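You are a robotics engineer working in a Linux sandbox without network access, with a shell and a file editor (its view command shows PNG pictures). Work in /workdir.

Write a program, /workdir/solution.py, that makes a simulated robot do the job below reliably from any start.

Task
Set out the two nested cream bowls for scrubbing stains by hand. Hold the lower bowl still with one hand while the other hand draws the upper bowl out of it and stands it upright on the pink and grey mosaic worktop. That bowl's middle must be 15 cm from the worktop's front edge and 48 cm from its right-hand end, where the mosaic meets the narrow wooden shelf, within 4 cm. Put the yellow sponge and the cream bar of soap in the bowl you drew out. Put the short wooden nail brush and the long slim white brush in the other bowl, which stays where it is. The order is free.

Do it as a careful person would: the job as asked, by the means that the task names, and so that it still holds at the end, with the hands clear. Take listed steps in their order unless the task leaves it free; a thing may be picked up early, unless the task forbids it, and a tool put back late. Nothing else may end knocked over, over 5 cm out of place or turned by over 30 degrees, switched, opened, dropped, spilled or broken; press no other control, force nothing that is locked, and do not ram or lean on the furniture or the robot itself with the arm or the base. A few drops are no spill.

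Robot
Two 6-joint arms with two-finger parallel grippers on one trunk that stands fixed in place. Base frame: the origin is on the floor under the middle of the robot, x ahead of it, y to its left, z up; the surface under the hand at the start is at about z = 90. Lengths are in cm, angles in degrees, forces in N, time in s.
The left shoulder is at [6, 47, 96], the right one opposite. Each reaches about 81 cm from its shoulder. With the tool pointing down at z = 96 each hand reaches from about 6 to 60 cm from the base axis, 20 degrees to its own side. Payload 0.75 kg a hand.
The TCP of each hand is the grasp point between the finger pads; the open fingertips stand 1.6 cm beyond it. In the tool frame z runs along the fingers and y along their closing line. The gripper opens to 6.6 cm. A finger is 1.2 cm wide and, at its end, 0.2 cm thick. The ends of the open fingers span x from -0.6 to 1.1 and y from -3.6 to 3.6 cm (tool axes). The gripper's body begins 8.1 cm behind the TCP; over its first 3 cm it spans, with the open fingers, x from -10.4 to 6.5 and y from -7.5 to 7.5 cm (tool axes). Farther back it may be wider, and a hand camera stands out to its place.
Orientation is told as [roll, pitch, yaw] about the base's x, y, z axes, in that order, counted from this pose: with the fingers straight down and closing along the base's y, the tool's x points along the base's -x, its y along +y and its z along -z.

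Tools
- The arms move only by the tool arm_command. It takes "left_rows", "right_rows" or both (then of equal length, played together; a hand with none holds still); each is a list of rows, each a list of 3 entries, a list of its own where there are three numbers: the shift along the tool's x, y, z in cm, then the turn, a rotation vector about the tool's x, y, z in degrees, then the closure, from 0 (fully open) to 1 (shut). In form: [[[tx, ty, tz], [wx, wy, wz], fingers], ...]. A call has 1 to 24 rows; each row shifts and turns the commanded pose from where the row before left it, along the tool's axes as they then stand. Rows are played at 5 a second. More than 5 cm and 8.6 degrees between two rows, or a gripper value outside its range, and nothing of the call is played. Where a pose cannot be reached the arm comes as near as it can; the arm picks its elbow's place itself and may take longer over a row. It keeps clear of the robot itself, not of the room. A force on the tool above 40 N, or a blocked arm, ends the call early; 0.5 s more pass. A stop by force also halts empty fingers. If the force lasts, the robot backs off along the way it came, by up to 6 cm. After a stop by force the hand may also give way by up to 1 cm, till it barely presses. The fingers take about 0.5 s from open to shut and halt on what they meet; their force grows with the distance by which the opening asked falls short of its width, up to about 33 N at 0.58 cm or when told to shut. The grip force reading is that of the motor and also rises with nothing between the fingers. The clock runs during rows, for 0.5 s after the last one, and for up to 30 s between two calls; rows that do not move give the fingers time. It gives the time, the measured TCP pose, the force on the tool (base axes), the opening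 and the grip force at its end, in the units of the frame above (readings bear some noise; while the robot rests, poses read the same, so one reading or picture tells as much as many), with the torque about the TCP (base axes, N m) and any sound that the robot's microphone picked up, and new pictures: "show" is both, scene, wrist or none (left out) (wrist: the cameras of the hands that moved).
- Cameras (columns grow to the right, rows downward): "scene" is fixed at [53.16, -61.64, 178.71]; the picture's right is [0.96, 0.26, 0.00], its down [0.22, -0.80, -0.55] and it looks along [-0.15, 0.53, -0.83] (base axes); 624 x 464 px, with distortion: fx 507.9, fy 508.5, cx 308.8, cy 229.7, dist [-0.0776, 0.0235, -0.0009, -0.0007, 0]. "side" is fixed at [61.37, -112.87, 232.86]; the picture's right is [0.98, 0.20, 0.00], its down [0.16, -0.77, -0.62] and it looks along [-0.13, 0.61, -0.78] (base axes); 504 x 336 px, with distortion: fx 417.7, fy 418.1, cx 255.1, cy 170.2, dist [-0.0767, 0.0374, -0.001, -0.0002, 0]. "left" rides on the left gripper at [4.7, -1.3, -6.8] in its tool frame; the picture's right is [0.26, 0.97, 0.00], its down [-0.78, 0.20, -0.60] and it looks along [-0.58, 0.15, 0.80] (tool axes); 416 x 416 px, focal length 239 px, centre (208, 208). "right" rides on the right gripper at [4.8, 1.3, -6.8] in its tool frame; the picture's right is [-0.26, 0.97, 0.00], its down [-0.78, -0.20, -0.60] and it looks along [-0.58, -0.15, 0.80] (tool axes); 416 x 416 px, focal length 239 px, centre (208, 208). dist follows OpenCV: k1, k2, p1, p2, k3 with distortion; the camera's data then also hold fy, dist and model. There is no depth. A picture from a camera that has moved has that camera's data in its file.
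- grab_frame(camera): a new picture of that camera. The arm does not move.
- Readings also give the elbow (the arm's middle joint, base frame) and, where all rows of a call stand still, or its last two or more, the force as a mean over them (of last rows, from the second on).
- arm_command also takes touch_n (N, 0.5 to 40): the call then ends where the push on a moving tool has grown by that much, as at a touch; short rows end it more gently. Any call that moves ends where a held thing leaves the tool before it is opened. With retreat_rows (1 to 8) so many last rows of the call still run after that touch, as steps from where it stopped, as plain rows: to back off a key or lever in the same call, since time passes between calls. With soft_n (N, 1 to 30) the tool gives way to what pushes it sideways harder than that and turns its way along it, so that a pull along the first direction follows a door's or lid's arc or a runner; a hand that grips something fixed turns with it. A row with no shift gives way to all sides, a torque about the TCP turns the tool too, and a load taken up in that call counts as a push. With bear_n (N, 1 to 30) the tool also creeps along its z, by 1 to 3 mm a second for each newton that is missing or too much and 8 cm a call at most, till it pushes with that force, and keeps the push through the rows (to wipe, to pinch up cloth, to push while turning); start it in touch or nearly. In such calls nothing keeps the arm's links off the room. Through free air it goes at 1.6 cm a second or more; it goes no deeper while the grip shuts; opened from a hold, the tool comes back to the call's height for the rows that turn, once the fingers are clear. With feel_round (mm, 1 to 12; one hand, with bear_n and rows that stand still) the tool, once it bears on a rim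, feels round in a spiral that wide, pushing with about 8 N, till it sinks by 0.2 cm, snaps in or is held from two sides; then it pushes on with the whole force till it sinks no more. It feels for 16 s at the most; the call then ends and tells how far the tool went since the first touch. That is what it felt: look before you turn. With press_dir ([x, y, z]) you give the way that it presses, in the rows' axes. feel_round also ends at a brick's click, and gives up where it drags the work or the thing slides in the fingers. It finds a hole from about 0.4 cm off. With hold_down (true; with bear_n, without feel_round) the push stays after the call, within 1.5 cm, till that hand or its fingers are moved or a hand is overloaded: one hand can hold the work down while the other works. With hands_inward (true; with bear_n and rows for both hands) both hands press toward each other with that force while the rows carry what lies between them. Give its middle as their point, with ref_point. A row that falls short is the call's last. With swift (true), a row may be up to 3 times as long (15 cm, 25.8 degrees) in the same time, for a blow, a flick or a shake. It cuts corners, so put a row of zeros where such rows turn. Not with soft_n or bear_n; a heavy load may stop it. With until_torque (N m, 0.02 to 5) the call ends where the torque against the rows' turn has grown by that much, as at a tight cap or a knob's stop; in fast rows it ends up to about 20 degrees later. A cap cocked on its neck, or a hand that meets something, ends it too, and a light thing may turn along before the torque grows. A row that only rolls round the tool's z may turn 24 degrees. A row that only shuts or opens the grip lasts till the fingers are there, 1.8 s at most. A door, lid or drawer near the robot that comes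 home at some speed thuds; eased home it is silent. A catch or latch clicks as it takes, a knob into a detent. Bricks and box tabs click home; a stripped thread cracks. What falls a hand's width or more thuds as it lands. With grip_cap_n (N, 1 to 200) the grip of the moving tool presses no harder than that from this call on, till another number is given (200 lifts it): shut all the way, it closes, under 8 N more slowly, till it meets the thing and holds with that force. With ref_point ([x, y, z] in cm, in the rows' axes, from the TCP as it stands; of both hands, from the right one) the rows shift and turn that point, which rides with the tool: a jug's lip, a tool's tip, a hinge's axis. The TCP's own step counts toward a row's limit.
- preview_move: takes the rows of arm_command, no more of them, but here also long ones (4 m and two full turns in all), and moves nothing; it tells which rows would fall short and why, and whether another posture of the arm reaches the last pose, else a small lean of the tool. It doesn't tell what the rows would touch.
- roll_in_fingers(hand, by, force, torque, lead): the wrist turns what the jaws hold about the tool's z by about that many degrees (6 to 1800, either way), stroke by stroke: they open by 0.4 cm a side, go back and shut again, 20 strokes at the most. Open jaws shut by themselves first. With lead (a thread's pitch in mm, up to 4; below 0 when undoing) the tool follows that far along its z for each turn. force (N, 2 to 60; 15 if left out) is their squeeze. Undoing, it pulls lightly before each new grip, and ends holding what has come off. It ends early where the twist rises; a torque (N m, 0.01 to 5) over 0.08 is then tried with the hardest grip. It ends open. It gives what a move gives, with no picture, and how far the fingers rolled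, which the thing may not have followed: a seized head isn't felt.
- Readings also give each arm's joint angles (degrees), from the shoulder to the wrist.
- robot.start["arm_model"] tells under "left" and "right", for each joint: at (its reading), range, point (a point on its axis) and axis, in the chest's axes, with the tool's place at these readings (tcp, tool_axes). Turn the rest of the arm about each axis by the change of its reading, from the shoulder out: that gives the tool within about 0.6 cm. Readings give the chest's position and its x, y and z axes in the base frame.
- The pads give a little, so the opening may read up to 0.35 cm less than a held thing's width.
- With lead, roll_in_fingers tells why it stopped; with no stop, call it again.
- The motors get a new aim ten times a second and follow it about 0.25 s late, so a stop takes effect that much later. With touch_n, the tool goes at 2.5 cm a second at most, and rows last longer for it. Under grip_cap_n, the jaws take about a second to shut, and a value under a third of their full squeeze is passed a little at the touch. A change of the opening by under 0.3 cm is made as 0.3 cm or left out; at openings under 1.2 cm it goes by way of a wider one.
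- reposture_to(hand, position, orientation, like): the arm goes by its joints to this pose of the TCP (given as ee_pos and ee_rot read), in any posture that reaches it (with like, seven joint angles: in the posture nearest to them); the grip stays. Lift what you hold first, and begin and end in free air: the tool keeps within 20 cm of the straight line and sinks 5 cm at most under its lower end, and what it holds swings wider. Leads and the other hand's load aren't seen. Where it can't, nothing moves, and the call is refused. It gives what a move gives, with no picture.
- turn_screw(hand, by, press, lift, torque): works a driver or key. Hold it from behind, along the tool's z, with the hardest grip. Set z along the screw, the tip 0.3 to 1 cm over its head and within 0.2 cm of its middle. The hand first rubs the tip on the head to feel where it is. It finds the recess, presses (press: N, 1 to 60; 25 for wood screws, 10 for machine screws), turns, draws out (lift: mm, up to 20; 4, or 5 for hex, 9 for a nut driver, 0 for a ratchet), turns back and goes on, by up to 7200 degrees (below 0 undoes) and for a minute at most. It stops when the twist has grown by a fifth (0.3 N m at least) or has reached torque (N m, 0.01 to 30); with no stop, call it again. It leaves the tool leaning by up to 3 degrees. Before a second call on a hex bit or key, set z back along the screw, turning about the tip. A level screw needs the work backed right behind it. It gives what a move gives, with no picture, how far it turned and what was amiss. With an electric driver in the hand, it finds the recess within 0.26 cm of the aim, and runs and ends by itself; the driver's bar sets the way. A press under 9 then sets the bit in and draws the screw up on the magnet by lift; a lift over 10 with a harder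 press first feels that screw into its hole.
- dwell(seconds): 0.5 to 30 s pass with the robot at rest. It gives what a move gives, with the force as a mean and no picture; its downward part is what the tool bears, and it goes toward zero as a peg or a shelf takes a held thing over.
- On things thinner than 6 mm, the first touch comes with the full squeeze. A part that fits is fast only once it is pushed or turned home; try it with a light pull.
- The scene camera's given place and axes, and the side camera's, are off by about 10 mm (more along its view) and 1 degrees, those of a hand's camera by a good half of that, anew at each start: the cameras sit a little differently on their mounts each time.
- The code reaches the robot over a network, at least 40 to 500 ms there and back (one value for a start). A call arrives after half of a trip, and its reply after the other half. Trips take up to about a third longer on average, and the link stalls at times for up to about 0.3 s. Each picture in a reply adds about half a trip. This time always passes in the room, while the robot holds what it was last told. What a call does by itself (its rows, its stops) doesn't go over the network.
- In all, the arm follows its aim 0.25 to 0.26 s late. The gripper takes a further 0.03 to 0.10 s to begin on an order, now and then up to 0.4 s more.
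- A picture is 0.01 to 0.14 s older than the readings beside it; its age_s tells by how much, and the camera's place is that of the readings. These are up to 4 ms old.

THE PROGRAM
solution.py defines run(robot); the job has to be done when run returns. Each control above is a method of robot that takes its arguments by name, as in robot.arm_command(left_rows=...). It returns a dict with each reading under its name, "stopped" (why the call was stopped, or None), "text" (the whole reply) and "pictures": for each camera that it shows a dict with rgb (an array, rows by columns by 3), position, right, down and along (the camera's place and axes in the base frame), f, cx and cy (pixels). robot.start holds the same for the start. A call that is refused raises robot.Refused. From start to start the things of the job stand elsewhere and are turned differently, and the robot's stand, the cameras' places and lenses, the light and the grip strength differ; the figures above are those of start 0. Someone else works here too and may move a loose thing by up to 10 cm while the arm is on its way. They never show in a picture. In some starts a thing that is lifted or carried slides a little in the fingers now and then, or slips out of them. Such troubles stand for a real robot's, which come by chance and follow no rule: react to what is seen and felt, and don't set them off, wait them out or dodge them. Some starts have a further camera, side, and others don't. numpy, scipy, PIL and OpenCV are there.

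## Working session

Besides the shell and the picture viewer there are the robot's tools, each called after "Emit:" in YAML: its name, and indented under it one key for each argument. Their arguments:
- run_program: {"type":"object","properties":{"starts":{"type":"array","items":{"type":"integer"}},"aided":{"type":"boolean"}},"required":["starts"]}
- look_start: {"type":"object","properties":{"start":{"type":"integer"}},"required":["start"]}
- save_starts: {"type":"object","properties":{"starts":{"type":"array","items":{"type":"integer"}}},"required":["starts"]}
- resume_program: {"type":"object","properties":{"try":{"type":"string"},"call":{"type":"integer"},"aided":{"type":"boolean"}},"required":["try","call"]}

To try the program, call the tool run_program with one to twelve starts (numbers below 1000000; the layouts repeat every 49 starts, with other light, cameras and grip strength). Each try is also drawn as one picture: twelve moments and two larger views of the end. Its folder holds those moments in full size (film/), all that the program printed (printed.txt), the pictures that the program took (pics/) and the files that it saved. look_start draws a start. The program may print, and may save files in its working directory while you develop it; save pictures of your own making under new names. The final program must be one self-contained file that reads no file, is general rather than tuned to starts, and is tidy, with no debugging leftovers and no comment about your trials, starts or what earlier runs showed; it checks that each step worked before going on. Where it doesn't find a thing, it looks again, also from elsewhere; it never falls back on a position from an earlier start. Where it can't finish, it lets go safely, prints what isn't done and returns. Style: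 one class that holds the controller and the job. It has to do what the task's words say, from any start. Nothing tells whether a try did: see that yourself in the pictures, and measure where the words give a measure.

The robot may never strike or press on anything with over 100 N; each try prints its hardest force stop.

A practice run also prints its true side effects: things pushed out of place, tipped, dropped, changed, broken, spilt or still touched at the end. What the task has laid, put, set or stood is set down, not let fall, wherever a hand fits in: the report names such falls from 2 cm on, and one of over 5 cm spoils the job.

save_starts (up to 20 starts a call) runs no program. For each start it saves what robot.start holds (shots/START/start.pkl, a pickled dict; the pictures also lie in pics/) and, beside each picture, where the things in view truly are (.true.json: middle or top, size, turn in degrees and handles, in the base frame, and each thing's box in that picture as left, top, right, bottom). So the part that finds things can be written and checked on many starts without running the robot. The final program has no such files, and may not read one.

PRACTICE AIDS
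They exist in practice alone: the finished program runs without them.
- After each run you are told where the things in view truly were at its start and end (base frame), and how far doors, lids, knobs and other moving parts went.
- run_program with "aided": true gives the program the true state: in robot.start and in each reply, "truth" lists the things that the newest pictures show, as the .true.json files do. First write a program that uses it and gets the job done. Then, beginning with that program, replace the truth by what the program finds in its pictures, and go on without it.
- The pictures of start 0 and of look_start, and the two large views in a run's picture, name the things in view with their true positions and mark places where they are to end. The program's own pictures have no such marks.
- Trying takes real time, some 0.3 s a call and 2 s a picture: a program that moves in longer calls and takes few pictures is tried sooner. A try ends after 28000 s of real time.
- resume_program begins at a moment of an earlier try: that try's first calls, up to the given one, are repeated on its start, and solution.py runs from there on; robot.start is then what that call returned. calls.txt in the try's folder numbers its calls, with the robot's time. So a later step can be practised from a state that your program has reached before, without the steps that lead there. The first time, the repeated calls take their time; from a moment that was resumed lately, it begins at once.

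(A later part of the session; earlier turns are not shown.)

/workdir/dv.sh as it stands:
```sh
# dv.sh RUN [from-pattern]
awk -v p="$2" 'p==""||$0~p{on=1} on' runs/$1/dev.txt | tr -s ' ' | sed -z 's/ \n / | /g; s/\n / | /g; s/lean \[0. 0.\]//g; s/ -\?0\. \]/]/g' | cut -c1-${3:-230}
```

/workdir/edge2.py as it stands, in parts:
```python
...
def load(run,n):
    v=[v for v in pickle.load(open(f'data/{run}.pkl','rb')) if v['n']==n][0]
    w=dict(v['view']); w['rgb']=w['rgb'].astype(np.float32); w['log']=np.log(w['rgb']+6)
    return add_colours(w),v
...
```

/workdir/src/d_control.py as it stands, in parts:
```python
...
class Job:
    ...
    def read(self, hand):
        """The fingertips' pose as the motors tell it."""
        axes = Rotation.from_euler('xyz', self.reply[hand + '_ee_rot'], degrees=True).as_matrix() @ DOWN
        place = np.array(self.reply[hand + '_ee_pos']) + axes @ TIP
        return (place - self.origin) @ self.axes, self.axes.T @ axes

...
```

```bash
cd /workdir && sh dv.sh 028_start133 '' 200 | cut -c1-170 | grep -v -E 'let_go|watch |feels' | head -50
```

```text
 s stack 1.32 | s spong 1.86 | f spong n7 0.89 | s soap 2.09 | f soap n7 0.71 | s nail 2.02 | f nail n7 0.86 | s white 0.80 | f white n7 0.61
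12 17s review | lower true [16.2 29. 3.4] t0 err [-0.02 0.08]  | upper true [16.2 29. 5.9] t0 err [-0.02 0.04]  | sponge true [28. 46.5 1.4] t0 err [ 0. 0.04] 1 | soap tr
15 33s watch_bowl lower bowl True l [ 7.84 58.16 21.15] lag [-0.19 0.2 0.18] w 6.61 r [20.52 17.76 13.14] lag [-0.36 -0.32 -0.19] w 1.45 | lower true [16.2 29. 3.4] t0 er
19 38s watch_bowl lower bowl True l [ 7.82 58.17 21.18] lag [-0.2 0.21 0.21] w 6.61 r [19.33 20.29 7.89] lag [ 0.29 -0.23 -0.39] w 1.45 | lower true [16.2 29. 3.4] t0 err
28 48s watch_bowl lower bowl True l [ 7.81 58.16 21.21] lag [-0.21 0.2 0.24] w 6.61 r [18.8 21.65 7. ] lag [ 0.07 0.03 -0.32] w 1.45 | lower true [16.1 29.3 3.4] t0 err [
49 70s hold_lower_bowl True l [ 7.75 58.18 21.33] lag [-0.28 0.21 0.36] w 6.61 r [19. 22.05 6.48] lag [ 0.48 -0.01 1.02] w 1.57 | lower true [16. 29.2 3.4] t0 err [ 0.02 
54 76s watch_bowl upper bowl True l [13.83 37.22 10.46] lag [-0. -0.22 0.29] w 2.61 r [19.03 22. 6.43] lag [ 0.51 -0.06 0.97] w 1.57 | upper true [15.9 29.5 5.9] t1 err [
59 83s grip_upper_bowl False l [14.11 36.25 7.29] lag [ 0.11 0.12 -0.03] w 0.90 r [19. 21.88 6.25] lag [ 0.48 -0.17 0.8 ] w 1.54 | lower true [16. 29.3 3.4] t1 err [ 0.02
75 102s review | lower true [16.2 29.3 3.4] t0 err [-0.18 0.22]  | sponge true [28. 46.5 1.4] t0 err [-0.02 0.02] 1 | soap true [13.3 64.2 1. ] t0 err [-0.06 -0.05] -0 | 
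78 116s watch_bowl lower bowl True l [ 7.17 59.81 19.08] lag [ 0.2 -0.11 0.04] w 6.61 r [20.3 18.41 13.23] lag [-0.33 -0.15 -0.09] w 1.39 | lower true [16.2 29.3 3.4] t0 
82 120s watch_bowl lower bowl True l [ 7.17 59.81 19.07] lag [ 0.2 -0.11 0.03] w 6.61 r [19.14 20.75 7.49] lag [ 0.15 -0.17 -0.57] w 1.39 | lower true [16.2 29.3 3.4] t0 
90 129s watch_bowl lower bowl True l [ 7.18 59.81 19.04] lag [ 0.21 -0.11] w 6.61 r [18.72 22.04 6.84] lag [-0.05 -0.01 -0.47] w 1.39 | lower true [16.1 29.5 3.4] t0 err 
96 136s hold_lower_bowl True l [ 7.18 59.82 19.03] lag [ 0.21 -0.1 -0.02] w 6.61 r [18.79 22.32 6.46] lag [0.38 0.13 0.8 ] w 1.51 | lower true [16.1 29.5 3.4] t0 err [-0.
102 146s watch_bowl upper bowl True l [12.68 37.03 10.38] lag [0.04 0.04 0.24] w 2.61 r [18.83 22.24 6.46] lag [0.41 0.05 0.8 ] w 1.51 | upper true [16. 29.8 6.1] t3 err 
108 154s grip_upper_bowl False l [13.19 36.13 7.59] lag [0.04 0.05 0.27] w 1.07 r [18.8 22.21 6.44] lag [0.38 0.02 0.78] w 1.51 | lower true [16.2 29.5 3.5] t2 err [-0.17
118 168s review | lower true [16.1 29.6 3.4] t0 err [ 0.02 0.14]  | sponge true [28. 46.5 1.4] t0 err [ 0. -0. -0.] 1 | soap true [13.3 64.2 1. ] t0 err [-0.05 -0.06] -1 
121 176s watch_bowl lower bowl True l [ 7.83 58.3 21.21] lag [-0.18 0.11 0.16] w 6.55 r [22.56 19.19 13.28] lag [ 0. -0.31 -0.06] w 1.42 | lower true [16.1 29.6 3.4] t0 e
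125 181s watch_bowl lower bowl True l [ 7.81 58.32 21.24] lag [-0.19 0.13 0.19] w 6.55 r [20.67 21.77 7.6 ] lag [ 0.44 -0.26 -0.42] w 1.42 | lower true [16.1 29.6 3.4] t0
135 192s watch_bowl lower bowl True l [ 7.75 58.37 21.27] lag [-0.25 0.18 0.22] w 6.55 r [19.95 22.83 7.01] lag [-0.07 -0.13 -0.5 ] w 1.42 | lower true [16.1 29.7 3.4] t0
141 198s hold_lower_bowl True l [ 7.72 58.37 21.32] lag [-0.28 0.18 0.27] w 6.55 r [19.99 22.96 6.47] lag [ 0.29 -0.2 0.67] w 1.51 | lower true [16.1 29.7 3.4] t0 err [-0
146 205s watch_bowl upper bowl True l [ 9.49 34.23 10.49] lag [-0.18 -0.14 0.45] w 2.55 r [20.07 22.9 6.34] lag [ 0.37 -0.25 0.54] w 1.48 | upper true [16. 30.1 5.9] t0 e
151 212s grip_upper_bowl True l [10.39 34.06 7.47] lag [ 0.09 -0.05 0.31] w 0.35 r [20.03 23. 6.35] lag [ 0.33 -0.15 0.56] w 1.48 | lower true [16. 29.8 3.4] t0 err [ 0.0
152 214s tip_upper_bowl l [ 9.92 34.33 8.15] lag [-0.3 0.09 -0.45] w 0.32 r [19.93 23.11 6.36] lag [ 0.23 -0.04 0.57] w 1.48 | lower true [15.8 30. 3.4] t0 err [ 0.23 -0.
158 222s pinch_lower_bowl True l [ 9.97 34.37 8.25] lag [-0.25 0.13 -0.34] w 0.32 r [19.25 24.08 6.01] lag [0.13 0.11 0.37] w 0.70 | lower true [15.8 30. 3.4] t0 err [ 0.
167 236s carry_bowl l [ 8.03 52.21 5.69] lag [-0.26 0.01 -1.89] w 0.32 r [19.48 23.73 5.74] lag [ 0.36 -0.25 0.1 ] w 0.61 | lower true [16.1 30. 3.7] t5 err [-0.15 -0.13 
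178 251s review | lower true [16.2 30. 3.4] t0 err [ 0.03 0.07]  | sponge true [28. 46.5 1.4] t0 err [ 0.04 0.05] 0 | soap true [13.3 64.2 1. ] t0 err [-0.1 -0.05] 1 | na
186 270s shut_on left soap True l [13.36 63.99 0.24] lag [ 0.13 -0.13 -0.26] w 4.55 | soap true [13.5 64.1 1. ] t0 err [ 0.04 -0.23] 0
187 272s take left soap True l [13.24 64.02 8.91] lag [-0.03 -0.12 -0.24] w 4.55 | soap true [13.4 64.3 9.7] t0 err [ 0.31 -0.05 -0.14] -0 | f upper n1 0.92
189 278s watch_bowl upper bowl True l [13.7 49.02 9.16] lag [ 0.09 0.34 -0.1 ] w 4.55 r [ 4.33 3.9 19.14] lag [ 0.13 -0.29 -0.02] w 6.61 | upper true [13.6 48.7 3.4] t0 e
203 299s shut_on left soap False l [13.51 48.67 9.44] lag [0.05 0.03 0.29] w 0.00 | soap true [13.7 48.6 2.8] t1 err [ 0.13 -0.02 -0.12] -0
204 301s lay left soap upper bowl l [13.51 48.67 9.45] lag [0.05 0.03 0.3 ] w 6.58 | soap true [13.7 48.6 2.8] t1 err [ 0.13 -0.02 -0.12] -0 | upper true [13.7 48.7 3.4] 
205 301s note_arrival soap upper bowl | soap true [13.7 48.6 2.8] t1 err [ 0.22 -0.1 -0.09] 0 | upper true [13.7 48.7 3.4] t0 err [-0.24 -0.06]  | s lower 1.01 | f lower 
211 306s review | lower true [16.2 30. 3.4] t0 err [ 0.04 0.14]  | sponge true [28. 46.5 1.4] t0 err [ 0.01 0.04] 0 | soap true [13.7 48.6 2.8] t1 err [ 0.19 0.01 -0.09] 
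221 326s shut_on left sponge True l [27.83 46.29 1.12] lag [0.18 0.06 0.33] w 4.67 | sponge true [27.9 46.6 1.5] t0 err [ 0.01 -0.05 -0.1 ] 0
222 328s take left sponge True l [29.23 51.16 9.73] lag [-0. -0.11 -0.22] w 4.67 | sponge true [29.4 51.5 10.1] t0 err [ 0.13 0.12 -0.12] -2 | f upper n1 1.00
224 332s watch_bowl upper bowl True l [13.73 48.65 10.3 ] lag [ 0.2 -0.04 0.04] w 4.67 r [ 5.35 4.15 19.98] lag [ 0.25 0.05 -0.03] w 6.61 | upper true [13.7 48.7 3.4] t0 
237 351s shut_on left sponge False l [13.07 48.84 10.05] lag [-0.15 0.11 0.11] w 0.03 | sponge true [13. 49. 5.3] t0 err [-0.14 0.25 -0.32] 75
238 353s lay left sponge upper bowl l [13.18 48.8 10.14] lag [-0.04 0.07 0.2 ] w 6.58 | sponge true [13. 49. 5.3] t0 err [-0.14 0.25 -0.32] 75 | upper true [13.7 48.7 3.4
239 353s note_arrival sponge upper bowl | sponge true [13. 49. 5.3] t0 err [-0.15 0.22 0.21] 75 | upper true [13.7 48.7 3.4] t0 err [-0.15 -0.06]  | s lower 1.09 | f lowe
245 357s review | lower true [16.2 30. 3.4] t0 err [-0. 0.05]  | sponge true [13. 49. 5.3] t0 err [-0.04 0.15 0.21] 75 | soap true [13.7 48.6 2.8] t1 err [ 0.03 -0.16 -0.
256 379s shut_on right nail brush True r [30. 13.91 1.17] lag [ 0.12 -0.28 -0.3 ] w 3.57 | nail brush true [30.1 13.6 1.7] t0 err [-0.11 0.09] -1
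257 382s take right nail brush True r [29.48 11.82 10.22] lag [-0.04 0.12 -0.7 ] w 3.57 | nail brush true [29.4 11.5 10.8] t1 err [-0.08 -0.06 -0.18] -3 | f lower n1 0.88
259 385s watch_bowl lower bowl True l [ 8.14 58.1 20.71] lag [ 0.26 -0.11 -0.33] w 6.58 r [15.68 28.23 10.11] lag [ 0.06 -0.23 -0.44] w 3.57 | lower true [16.2 30. 3.4] t
277 408s shut_on right nail brush False r [15.77 28.04 10.74] lag [ 0.1 -0.3 -0.18] w 0.00 | nail brush true [16.3 29.8 3.5] t2 err [ 0.12 -0.16 -0.21] -1
278 410s lay right nail brush lower bowl r [15.76 28.1 10.82] lag [ 0.09 -0.24 -0.1 ] w 6.61 | nail brush true [16.3 29.8 3.5] t2 err [ 0.12 -0.16 -0.21] -1 | lower true 
279 410s note_arrival nail brush lower bowl | nail brush true [16.3 29.8 3.5] t2 err [-0.15 -0.58 0.26] -1 | lower true [16.3 30. 3.4] t0 err [-0.25 -0.14]  | s lower 0.9
285 415s review | lower true [16.3 30. 3.4] t0 err [ 0.04 0.09]  | sponge true [13. 49. 5.3] t0 err [-0.11 0.23 0.21] 75 | soap true [13.7 48.6 2.8] t1 err [ 0.13 -0.12 -
296 435s shut_on right white brush True r [21.56 3.34 0.13] lag [ 0.1 -0.13 -0.14] w 0.96 | white brush true [21.7 3.2 1.3] t1 err [0.23 0.14] 2
297 438s take right white brush True r [21.84 3.34 9.52] lag [ 0.18 -0.05 -0.42] w 0.96 | white brush true [22. 3.4 10.7] t1 err [ 0.34 0.38 -0.26] 1 | f lower n1 0.71
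299 442s watch_bowl lower bowl True l [ 8.3 57.9 20.68] lag [ 0.29 -0.08 -0.32] w 6.58 r [16.04 33.09 12.08] lag [-0.02 -0.37 -0.5 ] w 0.96 | lower true [16.3 30. 3.4] t0
```

```bash
cd /workdir && grep -H 'grip_upper_bowl' runs/02[1-8]_*/dev.txt | tr -s ' ' | sed 's/runs\///; s/\/dev.txt:/ /; s/grip_upper_bowl//' | cut -c1-100 | awk '{print}' | grep -E 'False|02[678]_' | head -70; diff src_024/f_draw.py src/f_draw.py
```

```text
025_start61 40 61s  False l [10.32 36.25 10.57] lag [-0.09 -0.07 0.3 ] w 2.61 r [18.38 22.39 6.38] l
026_start100 47 72s  True l [11.28 35.21 7.63] lag [0.03 0.1 0.29] w 0.29 r [17.69 21.84 6.33] lag [
026_start112 43 65s  True l [12.51 35.88 7.46] lag [ 0.04 -0.04 0.43] w 0.45 r [15.35 21.46 6.33] la
026_start118 45 54s  True l [11.19 34.97 7.67] lag [-0.22 0.08 0.57] w 0.32 r [18.03 21.78 6.26] lag
026_start120 40 54s  True l [15.31 36.23 7.6 ] lag [-0.23 -0.05 -0.43] w 0.36 r [15.09 21.2 6.33] la
026_start122 41 49s  True l [10.28 34.98 7.45] lag [ 0.07 -0.05 -0.23] w 0.36 r [18.14 22.42 6.42] l
026_start124 41 55s  True l [14.15 35.97 7.45] lag [-0.02 0.01 0.49] w 0.34 r [17.57 21.36 6.32] lag
026_start125 47 72s  True l [11.55 35.41 7.59] lag [0.04 0.13 0.21] w 0.35 r [17.43 21.74 6.25] lag 
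026_start126 50 77s  True l [17.42 36.26 8.1 ] lag [-0.2 -0.07 -0.4 ] w 0.32 r [14.75 21.46 6.29] la
026_start129 43 64s  True l [16.72 36.2 7.67] lag [-0.16 -0.13 0.5 ] w 0.34 r [19.33 21.47 6.29] lag
026_start134 44 66s  True l [16.18 36.35 7.6 ] lag [-0.24 -0.16 -0.41] w 0.40 r [15.97 21.39 6.28] l
026_start136 46 65s  True l [10.74 34.89 7.31] lag [-0.04 0.04 0.55] w 0.34 r [18.57 22.38 6.48] lag
026_start98 45 56s  True l [10.8 35.09 7.48] lag [ 0.03 -0.01 0.41] w 0.32 r [18.59 22.41 6.2 ] lag 
027_start102 45 69s  True l [16.04 36.38 7.79] lag [-0.24 -0.2 -0.26] w 0.31 r [13.33 21.62 6.39] la
027_start103 47 58s  True l [10.61 35.69 7.42] lag [0.14 0.2 0.27] w 0.34 r [16.55 21.86 6.26] lag [
027_start112 68 92s  True l [12.78 35.81 7.83] lag [0.02 0.06 0.45] w 0.32 r [15.43 21.19 6.29] lag 
027_start120 40 55s  False l [15.37 36.36 7.61] lag [-0.11 0.15 -0.24] w 0.95 r [15.1 21.45 6.49] la
027_start120 83 109s  True l [15.12 36.73 7.73] lag [-0.21 0.02 -0.01] w 0.31 r [14.93 21.72 6.28] l
027_start120 188 273s  True l [ 8.05 52.47 4.94] lag [-0.06 0.04 -0.3 ] w 0.32 r [ 5.11 3.95 19.77] 
027_start125 43 73s  True l [11.74 35.49 7.44] lag [-0.08 -0.04 0.66] w 0.43 r [17.67 21.71 6.24] la
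027_start127 51 64s  True l [11.53 35.36 7.4 ] lag [ 0.12 -0.07 0.39] w 0.34 r [17.66 21.77 6.28] la
027_start68 41 52s  True l [13.09 36.13 7.52] lag [-0.06 -0.15 0.55] w 0.31 r [17.86 21.94 6.26] lag
027_start76 53 73s  True l [11.37 35.3 7.4 ] lag [0.07 0.06 0.42] w 0.35 r [17.48 21.66 6.28] lag [0
028_start102 44 65s  False l [15.9 36.35 7.41] lag [ 0.03 0.17 -0.7 ] w 0.97 r [13.03 21.53 6.39] la
028_start102 81 119s  False l [14.34 36.64 7.26] lag [-0.1 0.07 -0.57] w 0.97 r [14.29 21.6 6.33] la
028_start102 122 176s  False l [ 8.54 33.25 7.44] lag [ 0.29 0.2 -0.16] w 1.09 r [18.37 22.67 6.46] 
028_start102 171 243s  True l [ 8.49 33.63 7.77] lag [ 0.3 0.19 -0.18] w 0.31 r [18.4 22.63 6.29] la
028_start109 41 73s  True l [10.18 34.92 7.34] lag [ 0.18 0.07 -0.26] w 0.30 r [17.96 22.38 6.32] la
028_start111 42 61s  True l [ 9.72 34.66 7.33] lag [-0.06 0.05 0.39] w 0.35 r [17.91 22.35 6.32] lag
028_start120 43 56s  False l [15.82 36.36 7.44] lag [ 0.07 0.14 -0.25] w 1.12 r [15.04 21.45 6.26] l
028_start120 82 107s  True l [15.3 36.67 7.68] lag [-0.17 -0.07 -0.21] w 0.34 r [15.04 21.69 6.29] l
028_start133 59 83s  False l [14.11 36.25 7.29] lag [ 0.11 0.12 -0.03] w 0.90 r [19. 21.88 6.25] lag
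028_start133 108 154s  False l [13.19 36.13 7.59] lag [0.04 0.05 0.27] w 1.07 r [18.8 22.21 6.44] la
028_start133 151 212s  True l [10.39 34.06 7.47] lag [ 0.09 -0.05 0.31] w 0.35 r [20.03 23. 6.35] la
028_start54 45 72s  True l [10.63 35.38 7.37] lag [0.13 0.13 0.42] w 0.39 r [16.55 21.66 6.28] lag [
028_start63 45 71s  True l [12.43 35.96 7.57] lag [-0.15 -0.14 0.38] w 0.42 r [15.36 21.5 6.3 ] lag 
028_start68 46 57s  True l [12.07 35.6 7.66] lag [-0.02 -0.14 0.29] w 0.39 r [19. 22.4 6.3] lag [ 0.
028_start74 41 56s  True l [12.76 36.03 7.52] lag [-0.12 -0.05 0.12] w 0.31 r [15.95 21.5 6.31] lag 
028_start81 50 71s  True l [13.27 36.51 7.37] lag [ 0.08 -0.06 0.49] w 0.46 r [13.84 21.64 6.47] lag
15c15
<                 cost += 8 * max(0, 0.45 - self.outlook('left', bowl + tip, axes))
---
>                 cost += 8 * max(0, 0.45 - self.outlook('left', bowl + tip, axes)) + self.doubt(bowl + tip, axes)
20c20
<         """Ways for the right hand to hold the lower bowl's rim: their cost, the outward direction and the tool's axes."""
---
>         """Ways for the right hand to hold the lower bowl's rim: their cost, outward direction and tool axes."""
27c27,28
<             yield cost + 8 * max(0, 0.45 - self.outlook('right', place, axes)), out, axes
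---
>             cost += 8 * max(0, 0.45 - self.outlook('right', place, axes)) + self.doubt(place, axes)
>             yield cost, out, axes
40c41
<             raise Trouble('the bowls are out of reach')
---
>             raise RuntimeError('the bowls are out of reach')
82c83,84
<         if not (views and self.watch_bowl('lower bowl', views) and self.settle('right', *self.at_rim(hold, 8.7, 8.2), 0.3)
---
>         if not (views and self.watch_bowl('lower bowl', views)
>                 and self.settle('right', *self.at_rim(hold, 8.7, 8.2), 0.3)
200c202
<         self.review('upper bowl')
---
>         self.review(bowls_handled=True)
```

```bash
cd /workdir && cat > tr2.py <<'E'
"""tr2.py RUN a-b: both bowls and hands per call"""
import pickle,sys,numpy as np
np.set_printoptions(precision=2,suppress=True,linewidth=200)
L=pickle.load(open(f'runs/{sys.argv[1]}/log.pkl','rb')); a,b=map(int,sys.argv[2].split('-')); h=sys.argv[3]
w=[t for t in L[0][2]['truth'] if t['name']=='mosaic worktop'][0]['top']; o=np.array([w[0]-26,w[1]-34,90])
for i in range(a,b+1):
    n,k,r=L[i]
    T=['%s t%s'%(t['centre']-o,t.get('tilt')) for t in r.get('truth',[]) if t['name']=='cereal bowl']
    print(i,'%.1f'%r.get('clock',0),n[:3],k.get('camera',[(x[0],len(k[x])) for x in k if x.endswith('rows')]),r[h+'_ee_pos']-o if h+'_ee_pos' in r else '',r.get(h+'_ee_rot'),'w',r.get(h+'_gripper_width'),r.get(h+'_grasp_force'),'F',r.get(h+'_wrist_force'),*T)
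E
python tr2.py 028_start102 36-45 left; python tr2.py 028_start133 53-60 left; python tr2.py 028_start120 38-44 left;  python tr2.py 028_start74 36-46 left
```

```text
36 51.1 arm [('r', 2)] [ 7.9  57.76 23.08] [-1.6, -0.7, -44.4] w 6.59 0.1 F [3.7, -3.3, 1.4] [14.3 29.2  3.4] t0 [14.3 29.6  6. ] t2
37 56.6 arm [('l', 24)] [10.7  38.94 13.8 ] [17.4, 32.8, -177.2] w 2.61 0.0 F [-6.5, 14.6, -3.2] [14.3 29.2  3.4] t0 [14.3 29.7  6.1] t3
38 0.0 gra left  None w None None F None [14.3 29.2  3.4] t0 [14.3 29.7  6.1] t3
39 58.7 arm [('l', 4)] [12.73 38.03 11.03] [18.8, 33.1, -177.1] w 2.61 0.1 F [-8.3, 11.7, -1.7] [14.3 29.2  3.4] t0 [14.3 29.7  6.2] t4
40 0.0 gra left  None w None None F None [14.3 29.2  3.4] t0 [14.3 29.7  6.2] t4
41 60.6 arm [('l', 3)] [14.04 37.14  9.3 ] [18.6, 33.2, -177.0] w 2.61 0.1 F [-10.3, 16.8, -2.8] [14.3 29.2  3.4] t0 [14.3 29.7  6.2] t4
42 61.7 arm [('l', 2)] [14.69 37.14  8.5 ] [18.7, 33.0, -176.6] w 2.61 0.0 F [-11.1, 16.8, -2.5] [14.3 29.2  3.4] t0 [14.3 29.7  6.2] t4
43 62.8 arm [('l', 2)] [14.68 36.98  8.56] [19.4, 33.0, -176.0] w 2.61 0.0 F [2.0, -2.5, 4.6] [14.3 29.2  3.4] t0 [14.3 29.7  6.2] t4
44 64.7 arm [('l', 5)] [14.68 37.04  8.15] [19.3, 33.2, -176.1] w 0.97 33.1 F [2.1, -4.6, 2.7] [14.3 29.2  3.4] t0 [14.2 29.6  6.2] t1
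45 66.4 arm [('l', 4)] [14.65 37.01  8.23] [19.4, 32.9, -176.0] w 2.57 0.1 F [-9.2, 15.2, -3.5] [14.3 29.2  3.4] t0 [14.2 29.6  6. ] t1
53 76.3 arm [('l', 2)] [14.1  37.59 12.04] [-15.4, 0.7, 17.8] w 2.61 0.0 F [-3.3, 1.5, 1.9] [16.  29.2  3.5] t1 [15.9 29.5  5.9] t1
54 0.0 gra left  None w None None F None [16.  29.2  3.5] t1 [15.9 29.5  5.9] t1
55 78.1 arm [('l', 3)] [14.24 36.92 10.02] [-14.8, 1.2, 18.3] w 2.61 0.3 F [1.4, 0.1, 5.0] [16.  29.2  3.5] t1 [15.9 29.5  5.9] t1
56 79.2 arm [('l', 2)] [14.47 36.57  9.  ] [-15.3, 0.7, 18.4] w 2.61 0.0 F [3.4, -3.3, 5.7] [16.  29.2  3.5] t1 [15.9 29.5  6. ] t1
57 80.3 arm [('l', 2)] [14.32 36.58  8.89] [-14.9, 1.1, 18.1] w 2.61 0.1 F [-11.5, 14.9, -5.5] [16.  29.2  3.5] t2 [15.9 29.5  6. ] t2
58 81.4 arm [('l', 2)] [14.37 36.61  8.89] [-14.8, 0.8, 18.2] w 2.61 0.1 F [2.6, -2.2, 2.8] [16.  29.2  3.5] t2 [15.9 29.5  6. ] t2
59 83.2 arm [('l', 5)] [14.39 36.61  8.88] [-14.8, 0.7, 18.3] w 0.9 23.8 F [3.1, -1.9, 1.3] [16.  29.3  3.4] t1 [15.7 29.6  5.9] t1
60 84.9 arm [('l', 4)] [14.39 36.6   8.88] [-14.8, 0.7, 18.1] w 2.61 0.0 F [1.8, -1.8, 1.0] [16.  29.3  3.4] t1 [15.8 29.6  5.9] t1
38 0.0 gra left  None w None None F None [14.9 29.3  3.4] t0 [14.9 29.8  6.2] t4
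39 51.7 arm [('l', 3)] [15.69 37.8   9.16] [12.1, 26.1, -179.5] w 2.59 0.0 F [-11.7, 20.0, -4.1] [14.9 29.3  3.4] t0 [14.9 29.8  6.2] t4
40 52.6 arm [('l', 2)] [15.94 37.44  8.52] [11.9, 26.0, -179.5] w 2.59 0.1 F [-8.4, 16.2, -3.4] [14.9 29.3  3.4] t0 [14.9 29.8  6.3] t5
41 53.6 arm [('l', 2)] [15.97 37.32  8.45] [12.3, 25.9, -179.5] w 2.59 0.0 F [-2.1, 4.6, 1.8] [14.9 29.3  3.4] t0 [14.9 29.8  6.2] t4
42 54.6 arm [('l', 2)] [16.09 37.54  8.34] [11.7, 26.0, -179.3] w 2.59 0.0 F [-3.5, 8.5, 0.1] [14.9 29.3  3.4] t0 [14.9 29.8  6.2] t4
43 56.4 arm [('l', 5)] [16.1  37.6   8.19] [11.1, 25.9, 179.9] w 1.12 33.0 F [-2.8, 6.0, 0.0] [14.9 29.3  3.4] t1 [14.9 29.8  6.2] t4
44 58.0 arm [('l', 4)] [16.09 37.61  8.14] [11.4, 25.8, -179.5] w 2.59 0.1 F [2.6, -3.1, 5.0] [14.9 29.3  3.4] t0 [14.9 29.8  6. ] t2
36 50.6 arm [('l', 4)] [11.4  37.37 12.31] [17.7, 13.2, -164.9] w 2.6 0.1 F [1.0, -2.3, 6.3] [14.5 29.   3.4] t0 [14.4 29.4  5.9] t0
37 51.6 arm [('l', 2)] [11.58 37.56 11.92] [17.5, 12.6, -164.2] w 2.6 0.0 F [-0.7, -0.9, 5.0] [14.5 29.   3.4] t0 [14.4 29.4  5.9] t0
38 0.0 gra left  None w None None F None [14.5 29.   3.4] t0 [14.4 29.4  5.9] t0
39 53.1 arm [('l', 3)] [12.13 36.99  9.9 ] [17.5, 12.6, -164.2] w 2.6 0.0 F [-0.4, -1.2, 5.9] [14.5 29.   3.4] t0 [14.4 29.4  5.9] t0
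40 54.1 arm [('l', 2)] [12.31 36.67  8.87] [17.5, 12.5, -164.1] w 2.6 0.0 F [0.8, -1.8, 6.6] [14.5 29.   3.4] t0 [14.4 29.4  5.9] t0
41 55.9 arm [('l', 5)] [12.23 36.5   8.91] [17.8, 12.5, -164.3] w 0.31 31.7 F [-3.3, 1.6, 3.0] [14.5 29.2  3.4] t0 [14.5 29.6  5.9] t0
42 57.9 arm [('l', 7)] [12.11 36.87  8.84] [28.3, 10.6, -162.2] w 0.31 30.6 F [14.0, -21.9, -1.5] [14.5 29.2  3.4] t0 [14.5 29.6  7.2] t11
43 58.9 arm [('r', 2)] [12.1  36.89  8.84] [28.3, 10.5, -162.1] w 0.31 30.9 F [14.3, -19.6, -1.5] [14.4 29.2  3.4] t0 [14.5 29.6  7.2] t11
44 59.9 arm [('r', 2)] [12.09 36.91  8.84] [28.3, 10.5, -162.1] w 0.31 30.5 F [13.3, -19.2, -1.1] [14.5 29.2  3.4] t0 [14.5 29.6  7.2] t11
45 60.9 arm [('r', 2)] [12.09 36.94  8.84] [28.3, 10.5, -162.1] w 0.31 31.2 F [12.7, -18.1, -4.1] [14.5 29.2  3.4] t0 [14.5 29.6  7.2] t11
46 61.9 arm [('r', 2)] [12.09 36.95  8.85] [28.3, 10.5, -162.1] w 0.31 30.8 F [11.7, -17.0, -2.7] [14.5 29.2  3.4] t0 [14.5 29.6  7.2] t11
```

```bash
cd /workdir && cat > gr1.py <<'E'
import pickle,glob,re,numpy as np,sys
from scipy.spatial.transform import Rotation
np.set_printoptions(precision=2,suppress=True,linewidth=200)
DOWN=np.diag([-1.,1,-1]); rows=[]
for d in sorted(sum([glob.glob(f'runs/{r}_*') for r in sys.argv[1:]],[])):
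    T=open(d+'/dev.txt').read(); L=pickle.load(open(d+'/log.pkl','rb'))
    w=[t for t in L[0][2]['truth'] if t['name']=='mosaic worktop'][0]['top']; o=np.array([w[0]-26,w[1]-34,90])
    for m in re.finditer(r'(\d+) \d+s grip_upper_bowl (\w+) l \[(.*?)\] lag \[(.*?)\] w ([\d.]+)',T):
        i=int(m.group(1)); p=np.array(m.group(3).split(),float); wd=float(m.group(5))
        if wd>2 or p[2]<6: continue
        r=L[i][2]; A=Rotation.from_euler('xyz',r['left_ee_rot'],degrees=True).as_matrix()@DOWN
        pre=L[i-1][2]
        B=sorted([t for t in pre.get('truth',[]) if t['name']=='cereal bowl'],key=lambda t:t['centre'][2]); B2=sorted([t for t in r.get('truth',[]) if t['name']=='cereal bowl'],key=lambda t:t['centre'][2])
        if len(B)<2 or len(B2)<2: continue
        lo,up=[np.array(b['centre'])-o for b in B]
        out=(p-up)*[1,1,0]; rad=np.linalg.norm(out); out/=rad
        dz=r['left_ee_pos'][2]-pre['left_ee_pos'][2]
        rows.append((wd,d[5:],i,'z %.2f corner %.2f dz %.2f rad %.2f lrad %.2f sweep %.0f tilt %.0f yawerr %.0f upz %.1f>%.1f t%d>%d lot %d>%d F %.0f'%(p[2],p[2]-.5*abs(A[2,0]),dz,rad,np.hypot(*(p-lo)[:2]),np.degrees(np.arcsin(A[2,0])),np.degrees(np.arcsin(abs(A[2,1]))),np.degrees(np.arcsin(np.cross(out,A[:,1])[2]*np.sign(out@A[:,1]))),up[2],B2[1]['centre'][2]-90,B[1]['tilt'],B2[1]['tilt'],B[0]['tilt'],B2[0]['tilt'],r['left_grasp_force'])))
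for r in sorted(rows,reverse=True): print(*r)
E
python gr1.py 024 025 026 027 028
```

```text
1.12 028_start120 43 z 7.44 corner 7.22 dz -0.15 rad 6.62 lrad 7.12 sweep 26 tilt 10 yawerr 3 upz 6.2>6.2 t4>4 lot 0>1 F 33
1.09 028_start102 122 z 7.44 corner 7.23 dz -0.09 rad 6.94 lrad 7.10 sweep 25 tilt 17 yawerr -5 upz 6.0>6.0 t3>2 lot 3>2 F 33
1.07 028_start133 108 z 7.59 corner 7.58 dz 0.07 rad 6.93 lrad 7.24 sweep -1 tilt 14 yawerr 5 upz 6.1>6.1 t3>3 lot 2>2 F 24
0.97 028_start102 81 z 7.26 corner 7.08 dz -0.36 rad 6.74 lrad 7.24 sweep -21 tilt 19 yawerr 3 upz 6.2>6.2 t4>1 lot 0>1 F 33
0.97 028_start102 44 z 7.41 corner 7.14 dz -0.41 rad 6.84 lrad 7.33 sweep 33 tilt 16 yawerr 6 upz 6.2>6.2 t4>1 lot 0>0 F 33
0.95 027_start120 40 z 7.61 corner 7.39 dz 0.00 rad 6.88 lrad 7.18 sweep 26 tilt 10 yawerr -2 upz 5.9>5.9 t1>1 lot 1>1 F 33
0.9 028_start133 59 z 7.29 corner 7.28 dz -0.01 rad 6.98 lrad 7.30 sweep 1 tilt 15 yawerr 4 upz 6.0>5.9 t2>1 lot 2>1 F 24
0.47 025_start72 44 z 7.39 corner 7.37 dz -0.07 rad 6.60 lrad 6.97 sweep 2 tilt 16 yawerr -7 upz 5.9>5.9 t0>0 lot 0>0 F 34
0.46 028_start81 50 z 7.37 corner 7.36 dz -0.01 rad 6.72 lrad 7.12 sweep 1 tilt 15 yawerr -2 upz 5.9>5.9 t0>0 lot 0>0 F 24
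0.45 026_start112 43 z 7.46 corner 7.45 dz -0.06 rad 6.78 lrad 7.15 sweep -1 tilt 17 yawerr 1 upz 5.9>5.9 t0>0 lot 0>0 F 32
0.43 027_start125 43 z 7.44 corner 7.38 dz -0.01 rad 6.82 lrad 7.22 sweep 7 tilt 11 yawerr 11 upz 5.9>5.9 t0>0 lot 0>0 F 20
0.43 024_start5 46 z 7.46 corner 7.46 dz 0.12 rad 6.83 lrad 7.23 sweep 0 tilt 12 yawerr -1 upz 5.9>5.9 t0>0 lot 0>0 F 26
0.43 024_start37 43 z 7.40 corner 7.38 dz 0.06 rad 6.63 lrad 7.03 sweep -2 tilt 10 yawerr 4 upz 5.9>5.9 t0>0 lot 0>0 F 32
0.42 028_start63 45 z 7.57 corner 7.56 dz 0.28 rad 6.89 lrad 7.25 sweep -2 tilt 17 yawerr 1 upz 5.9>6.0 t0>1 lot 0>0 F 33
0.42 024_start6 39 z 7.70 corner 7.50 dz 0.01 rad 6.80 lrad 7.19 sweep 24 tilt 15 yawerr 3 upz 5.9>5.9 t0>0 lot 0>0 F 33
0.42 024_start39 43 z 7.55 corner 7.42 dz -0.05 rad 6.90 lrad 7.31 sweep 15 tilt 11 yawerr -5 upz 5.9>5.9 t0>0 lot 0>0 F 28
0.4 026_start134 44 z 7.60 corner 7.42 dz 0.06 rad 6.86 lrad 7.16 sweep 21 tilt 17 yawerr 3 upz 5.9>5.9 t0>0 lot 0>0 F 28
0.4 025_start67 46 z 7.44 corner 7.42 dz 0.05 rad 6.75 lrad 7.05 sweep 2 tilt 18 yawerr 1 upz 5.9>5.9 t0>0 lot 0>0 F 33
0.39 028_start68 46 z 7.66 corner 7.65 dz 0.14 rad 6.86 lrad 7.21 sweep -2 tilt 15 yawerr -1 upz 5.9>5.9 t0>1 lot 0>0 F 33
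0.39 028_start54 45 z 7.37 corner 7.37 dz 0.00 rad 6.68 lrad 7.03 sweep 0 tilt 12 yawerr 1 upz 5.9>5.9 t0>0 lot 0>0 F 32
0.36 026_start122 41 z 7.45 corner 7.43 dz 0.01 rad 6.76 lrad 7.12 sweep 2 tilt 16 yawerr 2 upz 5.9>5.9 t0>0 lot 0>0 F 23
0.36 026_start120 40 z 7.60 corner 7.38 dz 0.10 rad 6.84 lrad 7.14 sweep 26 tilt 10 yawerr -2 upz 5.9>6.0 t1>1 lot 1>0 F 33
0.35 028_start133 151 z 7.47 corner 7.46 dz 0.01 rad 6.79 lrad 7.18 sweep 1 tilt 15 yawerr 3 upz 5.9>5.9 t0>0 lot 0>0 F 24
0.35 028_start111 42 z 7.33 corner 7.30 dz -0.09 rad 6.66 lrad 7.10 sweep 4 tilt 16 yawerr -11 upz 5.9>5.9 t0>0 lot 0>0 F 33
0.35 027_start76 53 z 7.40 corner 7.34 dz 0.00 rad 6.73 lrad 7.09 sweep 7 tilt 11 yawerr 9 upz 5.9>5.9 t0>0 lot 0>0 F 22
0.35 026_start125 47 z 7.59 corner 7.53 dz 0.33 rad 6.79 lrad 7.19 sweep 7 tilt 10 yawerr 10 upz 5.9>5.9 t0>1 lot 0>0 F 20
0.35 025_start62 40 z 7.42 corner 7.39 dz -0.02 rad 6.75 lrad 7.11 sweep -3 tilt 15 yawerr -6 upz 5.9>5.9 t0>0 lot 0>0 F 24
0.35 024_start35 45 z 7.42 corner 7.41 dz 0.04 rad 6.80 lrad 7.21 sweep 1 tilt 15 yawerr 2 upz 5.9>5.9 t0>0 lot 0>0 F 25
0.34 028_start120 82 z 7.68 corner 7.46 dz 0.07 rad 6.78 lrad 7.18 sweep -26 tilt 6 yawerr -2 upz 5.9>5.9 t0>0 lot 0>0 F 33
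0.34 027_start127 51 z 7.40 corner 7.39 dz 0.08 rad 6.66 lrad 7.02 sweep 1 tilt 15 yawerr 1 upz 5.9>5.9 t0>0 lot 0>0 F 24
0.34 027_start103 47 z 7.42 corner 7.42 dz 0.14 rad 6.78 lrad 7.23 sweep 0 tilt 12 yawerr -0 upz 5.9>5.9 t0>0 lot 0>0 F 33
0.34 026_start136 46 z 7.31 corner 7.30 dz -0.02 rad 6.65 lrad 7.07 sweep 1 tilt 14 yawerr -5 upz 5.9>5.9 t0>0 lot 0>0 F 24
0.34 026_start129 43 z 7.67 corner 7.58 dz 0.05 rad 6.90 lrad 7.31 sweep 11 tilt 15 yawerr 3 upz 5.9>5.9 t0>0 lot 0>0 F 20
0.34 026_start124 41 z 7.45 corner 7.44 dz -0.01 rad 6.85 lrad 7.24 sweep -1 tilt 13 yawerr -1 upz 5.9>5.9 t0>0 lot 0>0 F 33
0.34 025_start70 46 z 7.50 corner 7.49 dz 0.12 rad 6.88 lrad 7.18 sweep 1 tilt 15 yawerr 3 upz 5.9>5.9 t0>0 lot 0>0 F 26
0.34 025_start60 42 z 7.37 corner 7.36 dz 0.01 rad 6.69 lrad 7.02 sweep 1 tilt 16 yawerr 1 upz 5.9>5.9 t0>0 lot 0>0 F 33
0.34 024_start6 111 z 7.72 corner 7.52 dz 0.06 rad 6.87 lrad 7.07 sweep -24 tilt 14 yawerr 2 upz 5.9>5.9 t1>0 lot 1>0 F 33
0.33 025_start57 47 z 7.47 corner 7.44 dz 0.16 rad 6.62 lrad 7.06 sweep -4 tilt 19 yawerr -7 upz 5.9>5.9 t0>1 lot 0>0 F 33
0.33 025_start53 45 z 8.01 corner 7.74 dz 0.12 rad 6.98 lrad 7.30 sweep 33 tilt 17 yawerr 4 upz 5.9>5.9 t0>0 lot 0>0 F 28
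0.33 024_start3 57 z 7.54 corner 7.53 dz 0.06 rad 6.70 lrad 7.09 sweep -1 tilt 13 yawerr -3 upz 5.9>5.9 t0>0 lot 0>0 F 29
0.32 027_start112 68 z 7.83 corner 7.82 dz 0.33 rad 6.91 lrad 7.28 sweep -2 tilt 17 yawerr 1 upz 5.9>6.0 t0>1 lot 0>1 F 32
0.32 026_start98 45 z 7.48 corner 7.46 dz 0.00 rad 6.79 lrad 7.09 sweep 2 tilt 13 yawerr 1 upz 5.9>5.9 t0>0 lot 0>0 F 33
0.32 026_start126 50 z 8.10 corner 7.81 dz 0.22 rad 6.87 lrad 7.18 sweep 36 tilt 13 yawerr 1 upz 5.9>5.9 t0>1 lot 0>1 F 27
0.32 026_start118 45 z 7.67 corner 7.62 dz 0.04 rad 6.78 lrad 7.08 sweep 6 tilt 17 yawerr 0 upz 5.9>5.9 t0>0 lot 0>0 F 21
0.32 025_start59 40 z 7.41 corner 7.39 dz -0.01 rad 6.76 lrad 7.18 sweep 2 tilt 14 yawerr -1 upz 5.9>5.9 t0>0 lot 0>0 F 33
0.32 025_start58 40 z 7.38 corner 7.36 dz -0.01 rad 6.70 lrad 7.11 sweep 2 tilt 12 yawerr -4 upz 5.9>5.9 t0>0 lot 0>0 F 33
0.31 028_start74 41 z 7.52 corner 7.41 dz 0.04 rad 6.83 lrad 7.24 sweep 12 tilt 17 yawerr -2 upz 5.9>5.9 t0>0 lot 0>0 F 32
0.31 028_start102 171 z 7.77 corner 7.56 dz 0.07 rad 6.90 lrad 7.15 sweep -25 tilt 18 yawerr -3 upz 5.9>5.9 t0>1 lot 0>0 F 33
0.31 027_start68 41 z 7.52 corner 7.51 dz 0.05 rad 6.78 lrad 7.22 sweep -2 tilt 14 yawerr -2 upz 5.9>5.9 t0>0 lot 0>0 F 33
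0.31 027_start120 83 z 7.73 corner 7.51 dz 0.07 rad 6.84 lrad 7.24 sweep -26 tilt 10 yawerr -3 upz 5.9>5.9 t0>0 lot 0>0 F 33
0.31 027_start102 45 z 7.79 corner 7.52 dz -0.05 rad 6.83 lrad 7.25 sweep 33 tilt 16 yawerr 5 upz 5.9>5.9 t0>0 lot 0>0 F 32
0.31 025_start64 45 z 7.56 corner 7.46 dz 0.20 rad 6.91 lrad 7.23 sweep 11 tilt 19 yawerr -2 upz 5.9>6.0 t0>1 lot 0>0 F 31
0.31 025_start61 81 z 7.44 corner 7.43 dz 0.11 rad 6.73 lrad 7.09 sweep 1 tilt 11 yawerr -4 upz 5.9>5.9 t0>0 lot 0>0 F 33
0.31 024_start7 44 z 7.69 corner 7.57 dz 0.15 rad 6.82 lrad 7.14 sweep 14 tilt 14 yawerr -2 upz 5.9>5.9 t0>0 lot 0>0 F 33
0.31 024_start17 45 z 7.64 corner 7.53 dz 0.16 rad 6.83 lrad 7.26 sweep 12 tilt 13 yawerr 4 upz 5.9>5.9 t0>1 lot 0>0 F 30
0.31 024_start1 44 z 7.70 corner 7.46 dz 0.06 rad 6.83 lrad 7.19 sweep 29 tilt 14 yawerr -1 upz 5.9>5.9 t0>0 lot 0>0 F 33
0.3 028_start109 41 z 7.34 corner 7.33 dz -0.11 rad 6.68 lrad 7.05 sweep 1 tilt 16 yawerr -0 upz 5.9>5.9 t0>0 lot 0>0 F 33
0.3 025_start65 44 z 7.54 corner 7.46 dz 0.02 rad 6.87 lrad 7.26 sweep -9 tilt 18 yawerr 6 upz 5.9>5.9 t0>1 lot 0>1 F 33
0.3 024_start19 50 z 7.63 corner 7.62 dz 0.27 rad 6.82 lrad 7.21 sweep -2 tilt 14 yawerr -4 upz 5.9>6.0 t0>1 lot 0>0 F 30
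0.29 026_start100 47 z 7.63 corner 7.62 dz 0.33 rad 6.62 lrad 7.07 sweep -1 tilt 16 yawerr -4 upz 5.9>6.0 t0>1 lot 0>1 F 32
```

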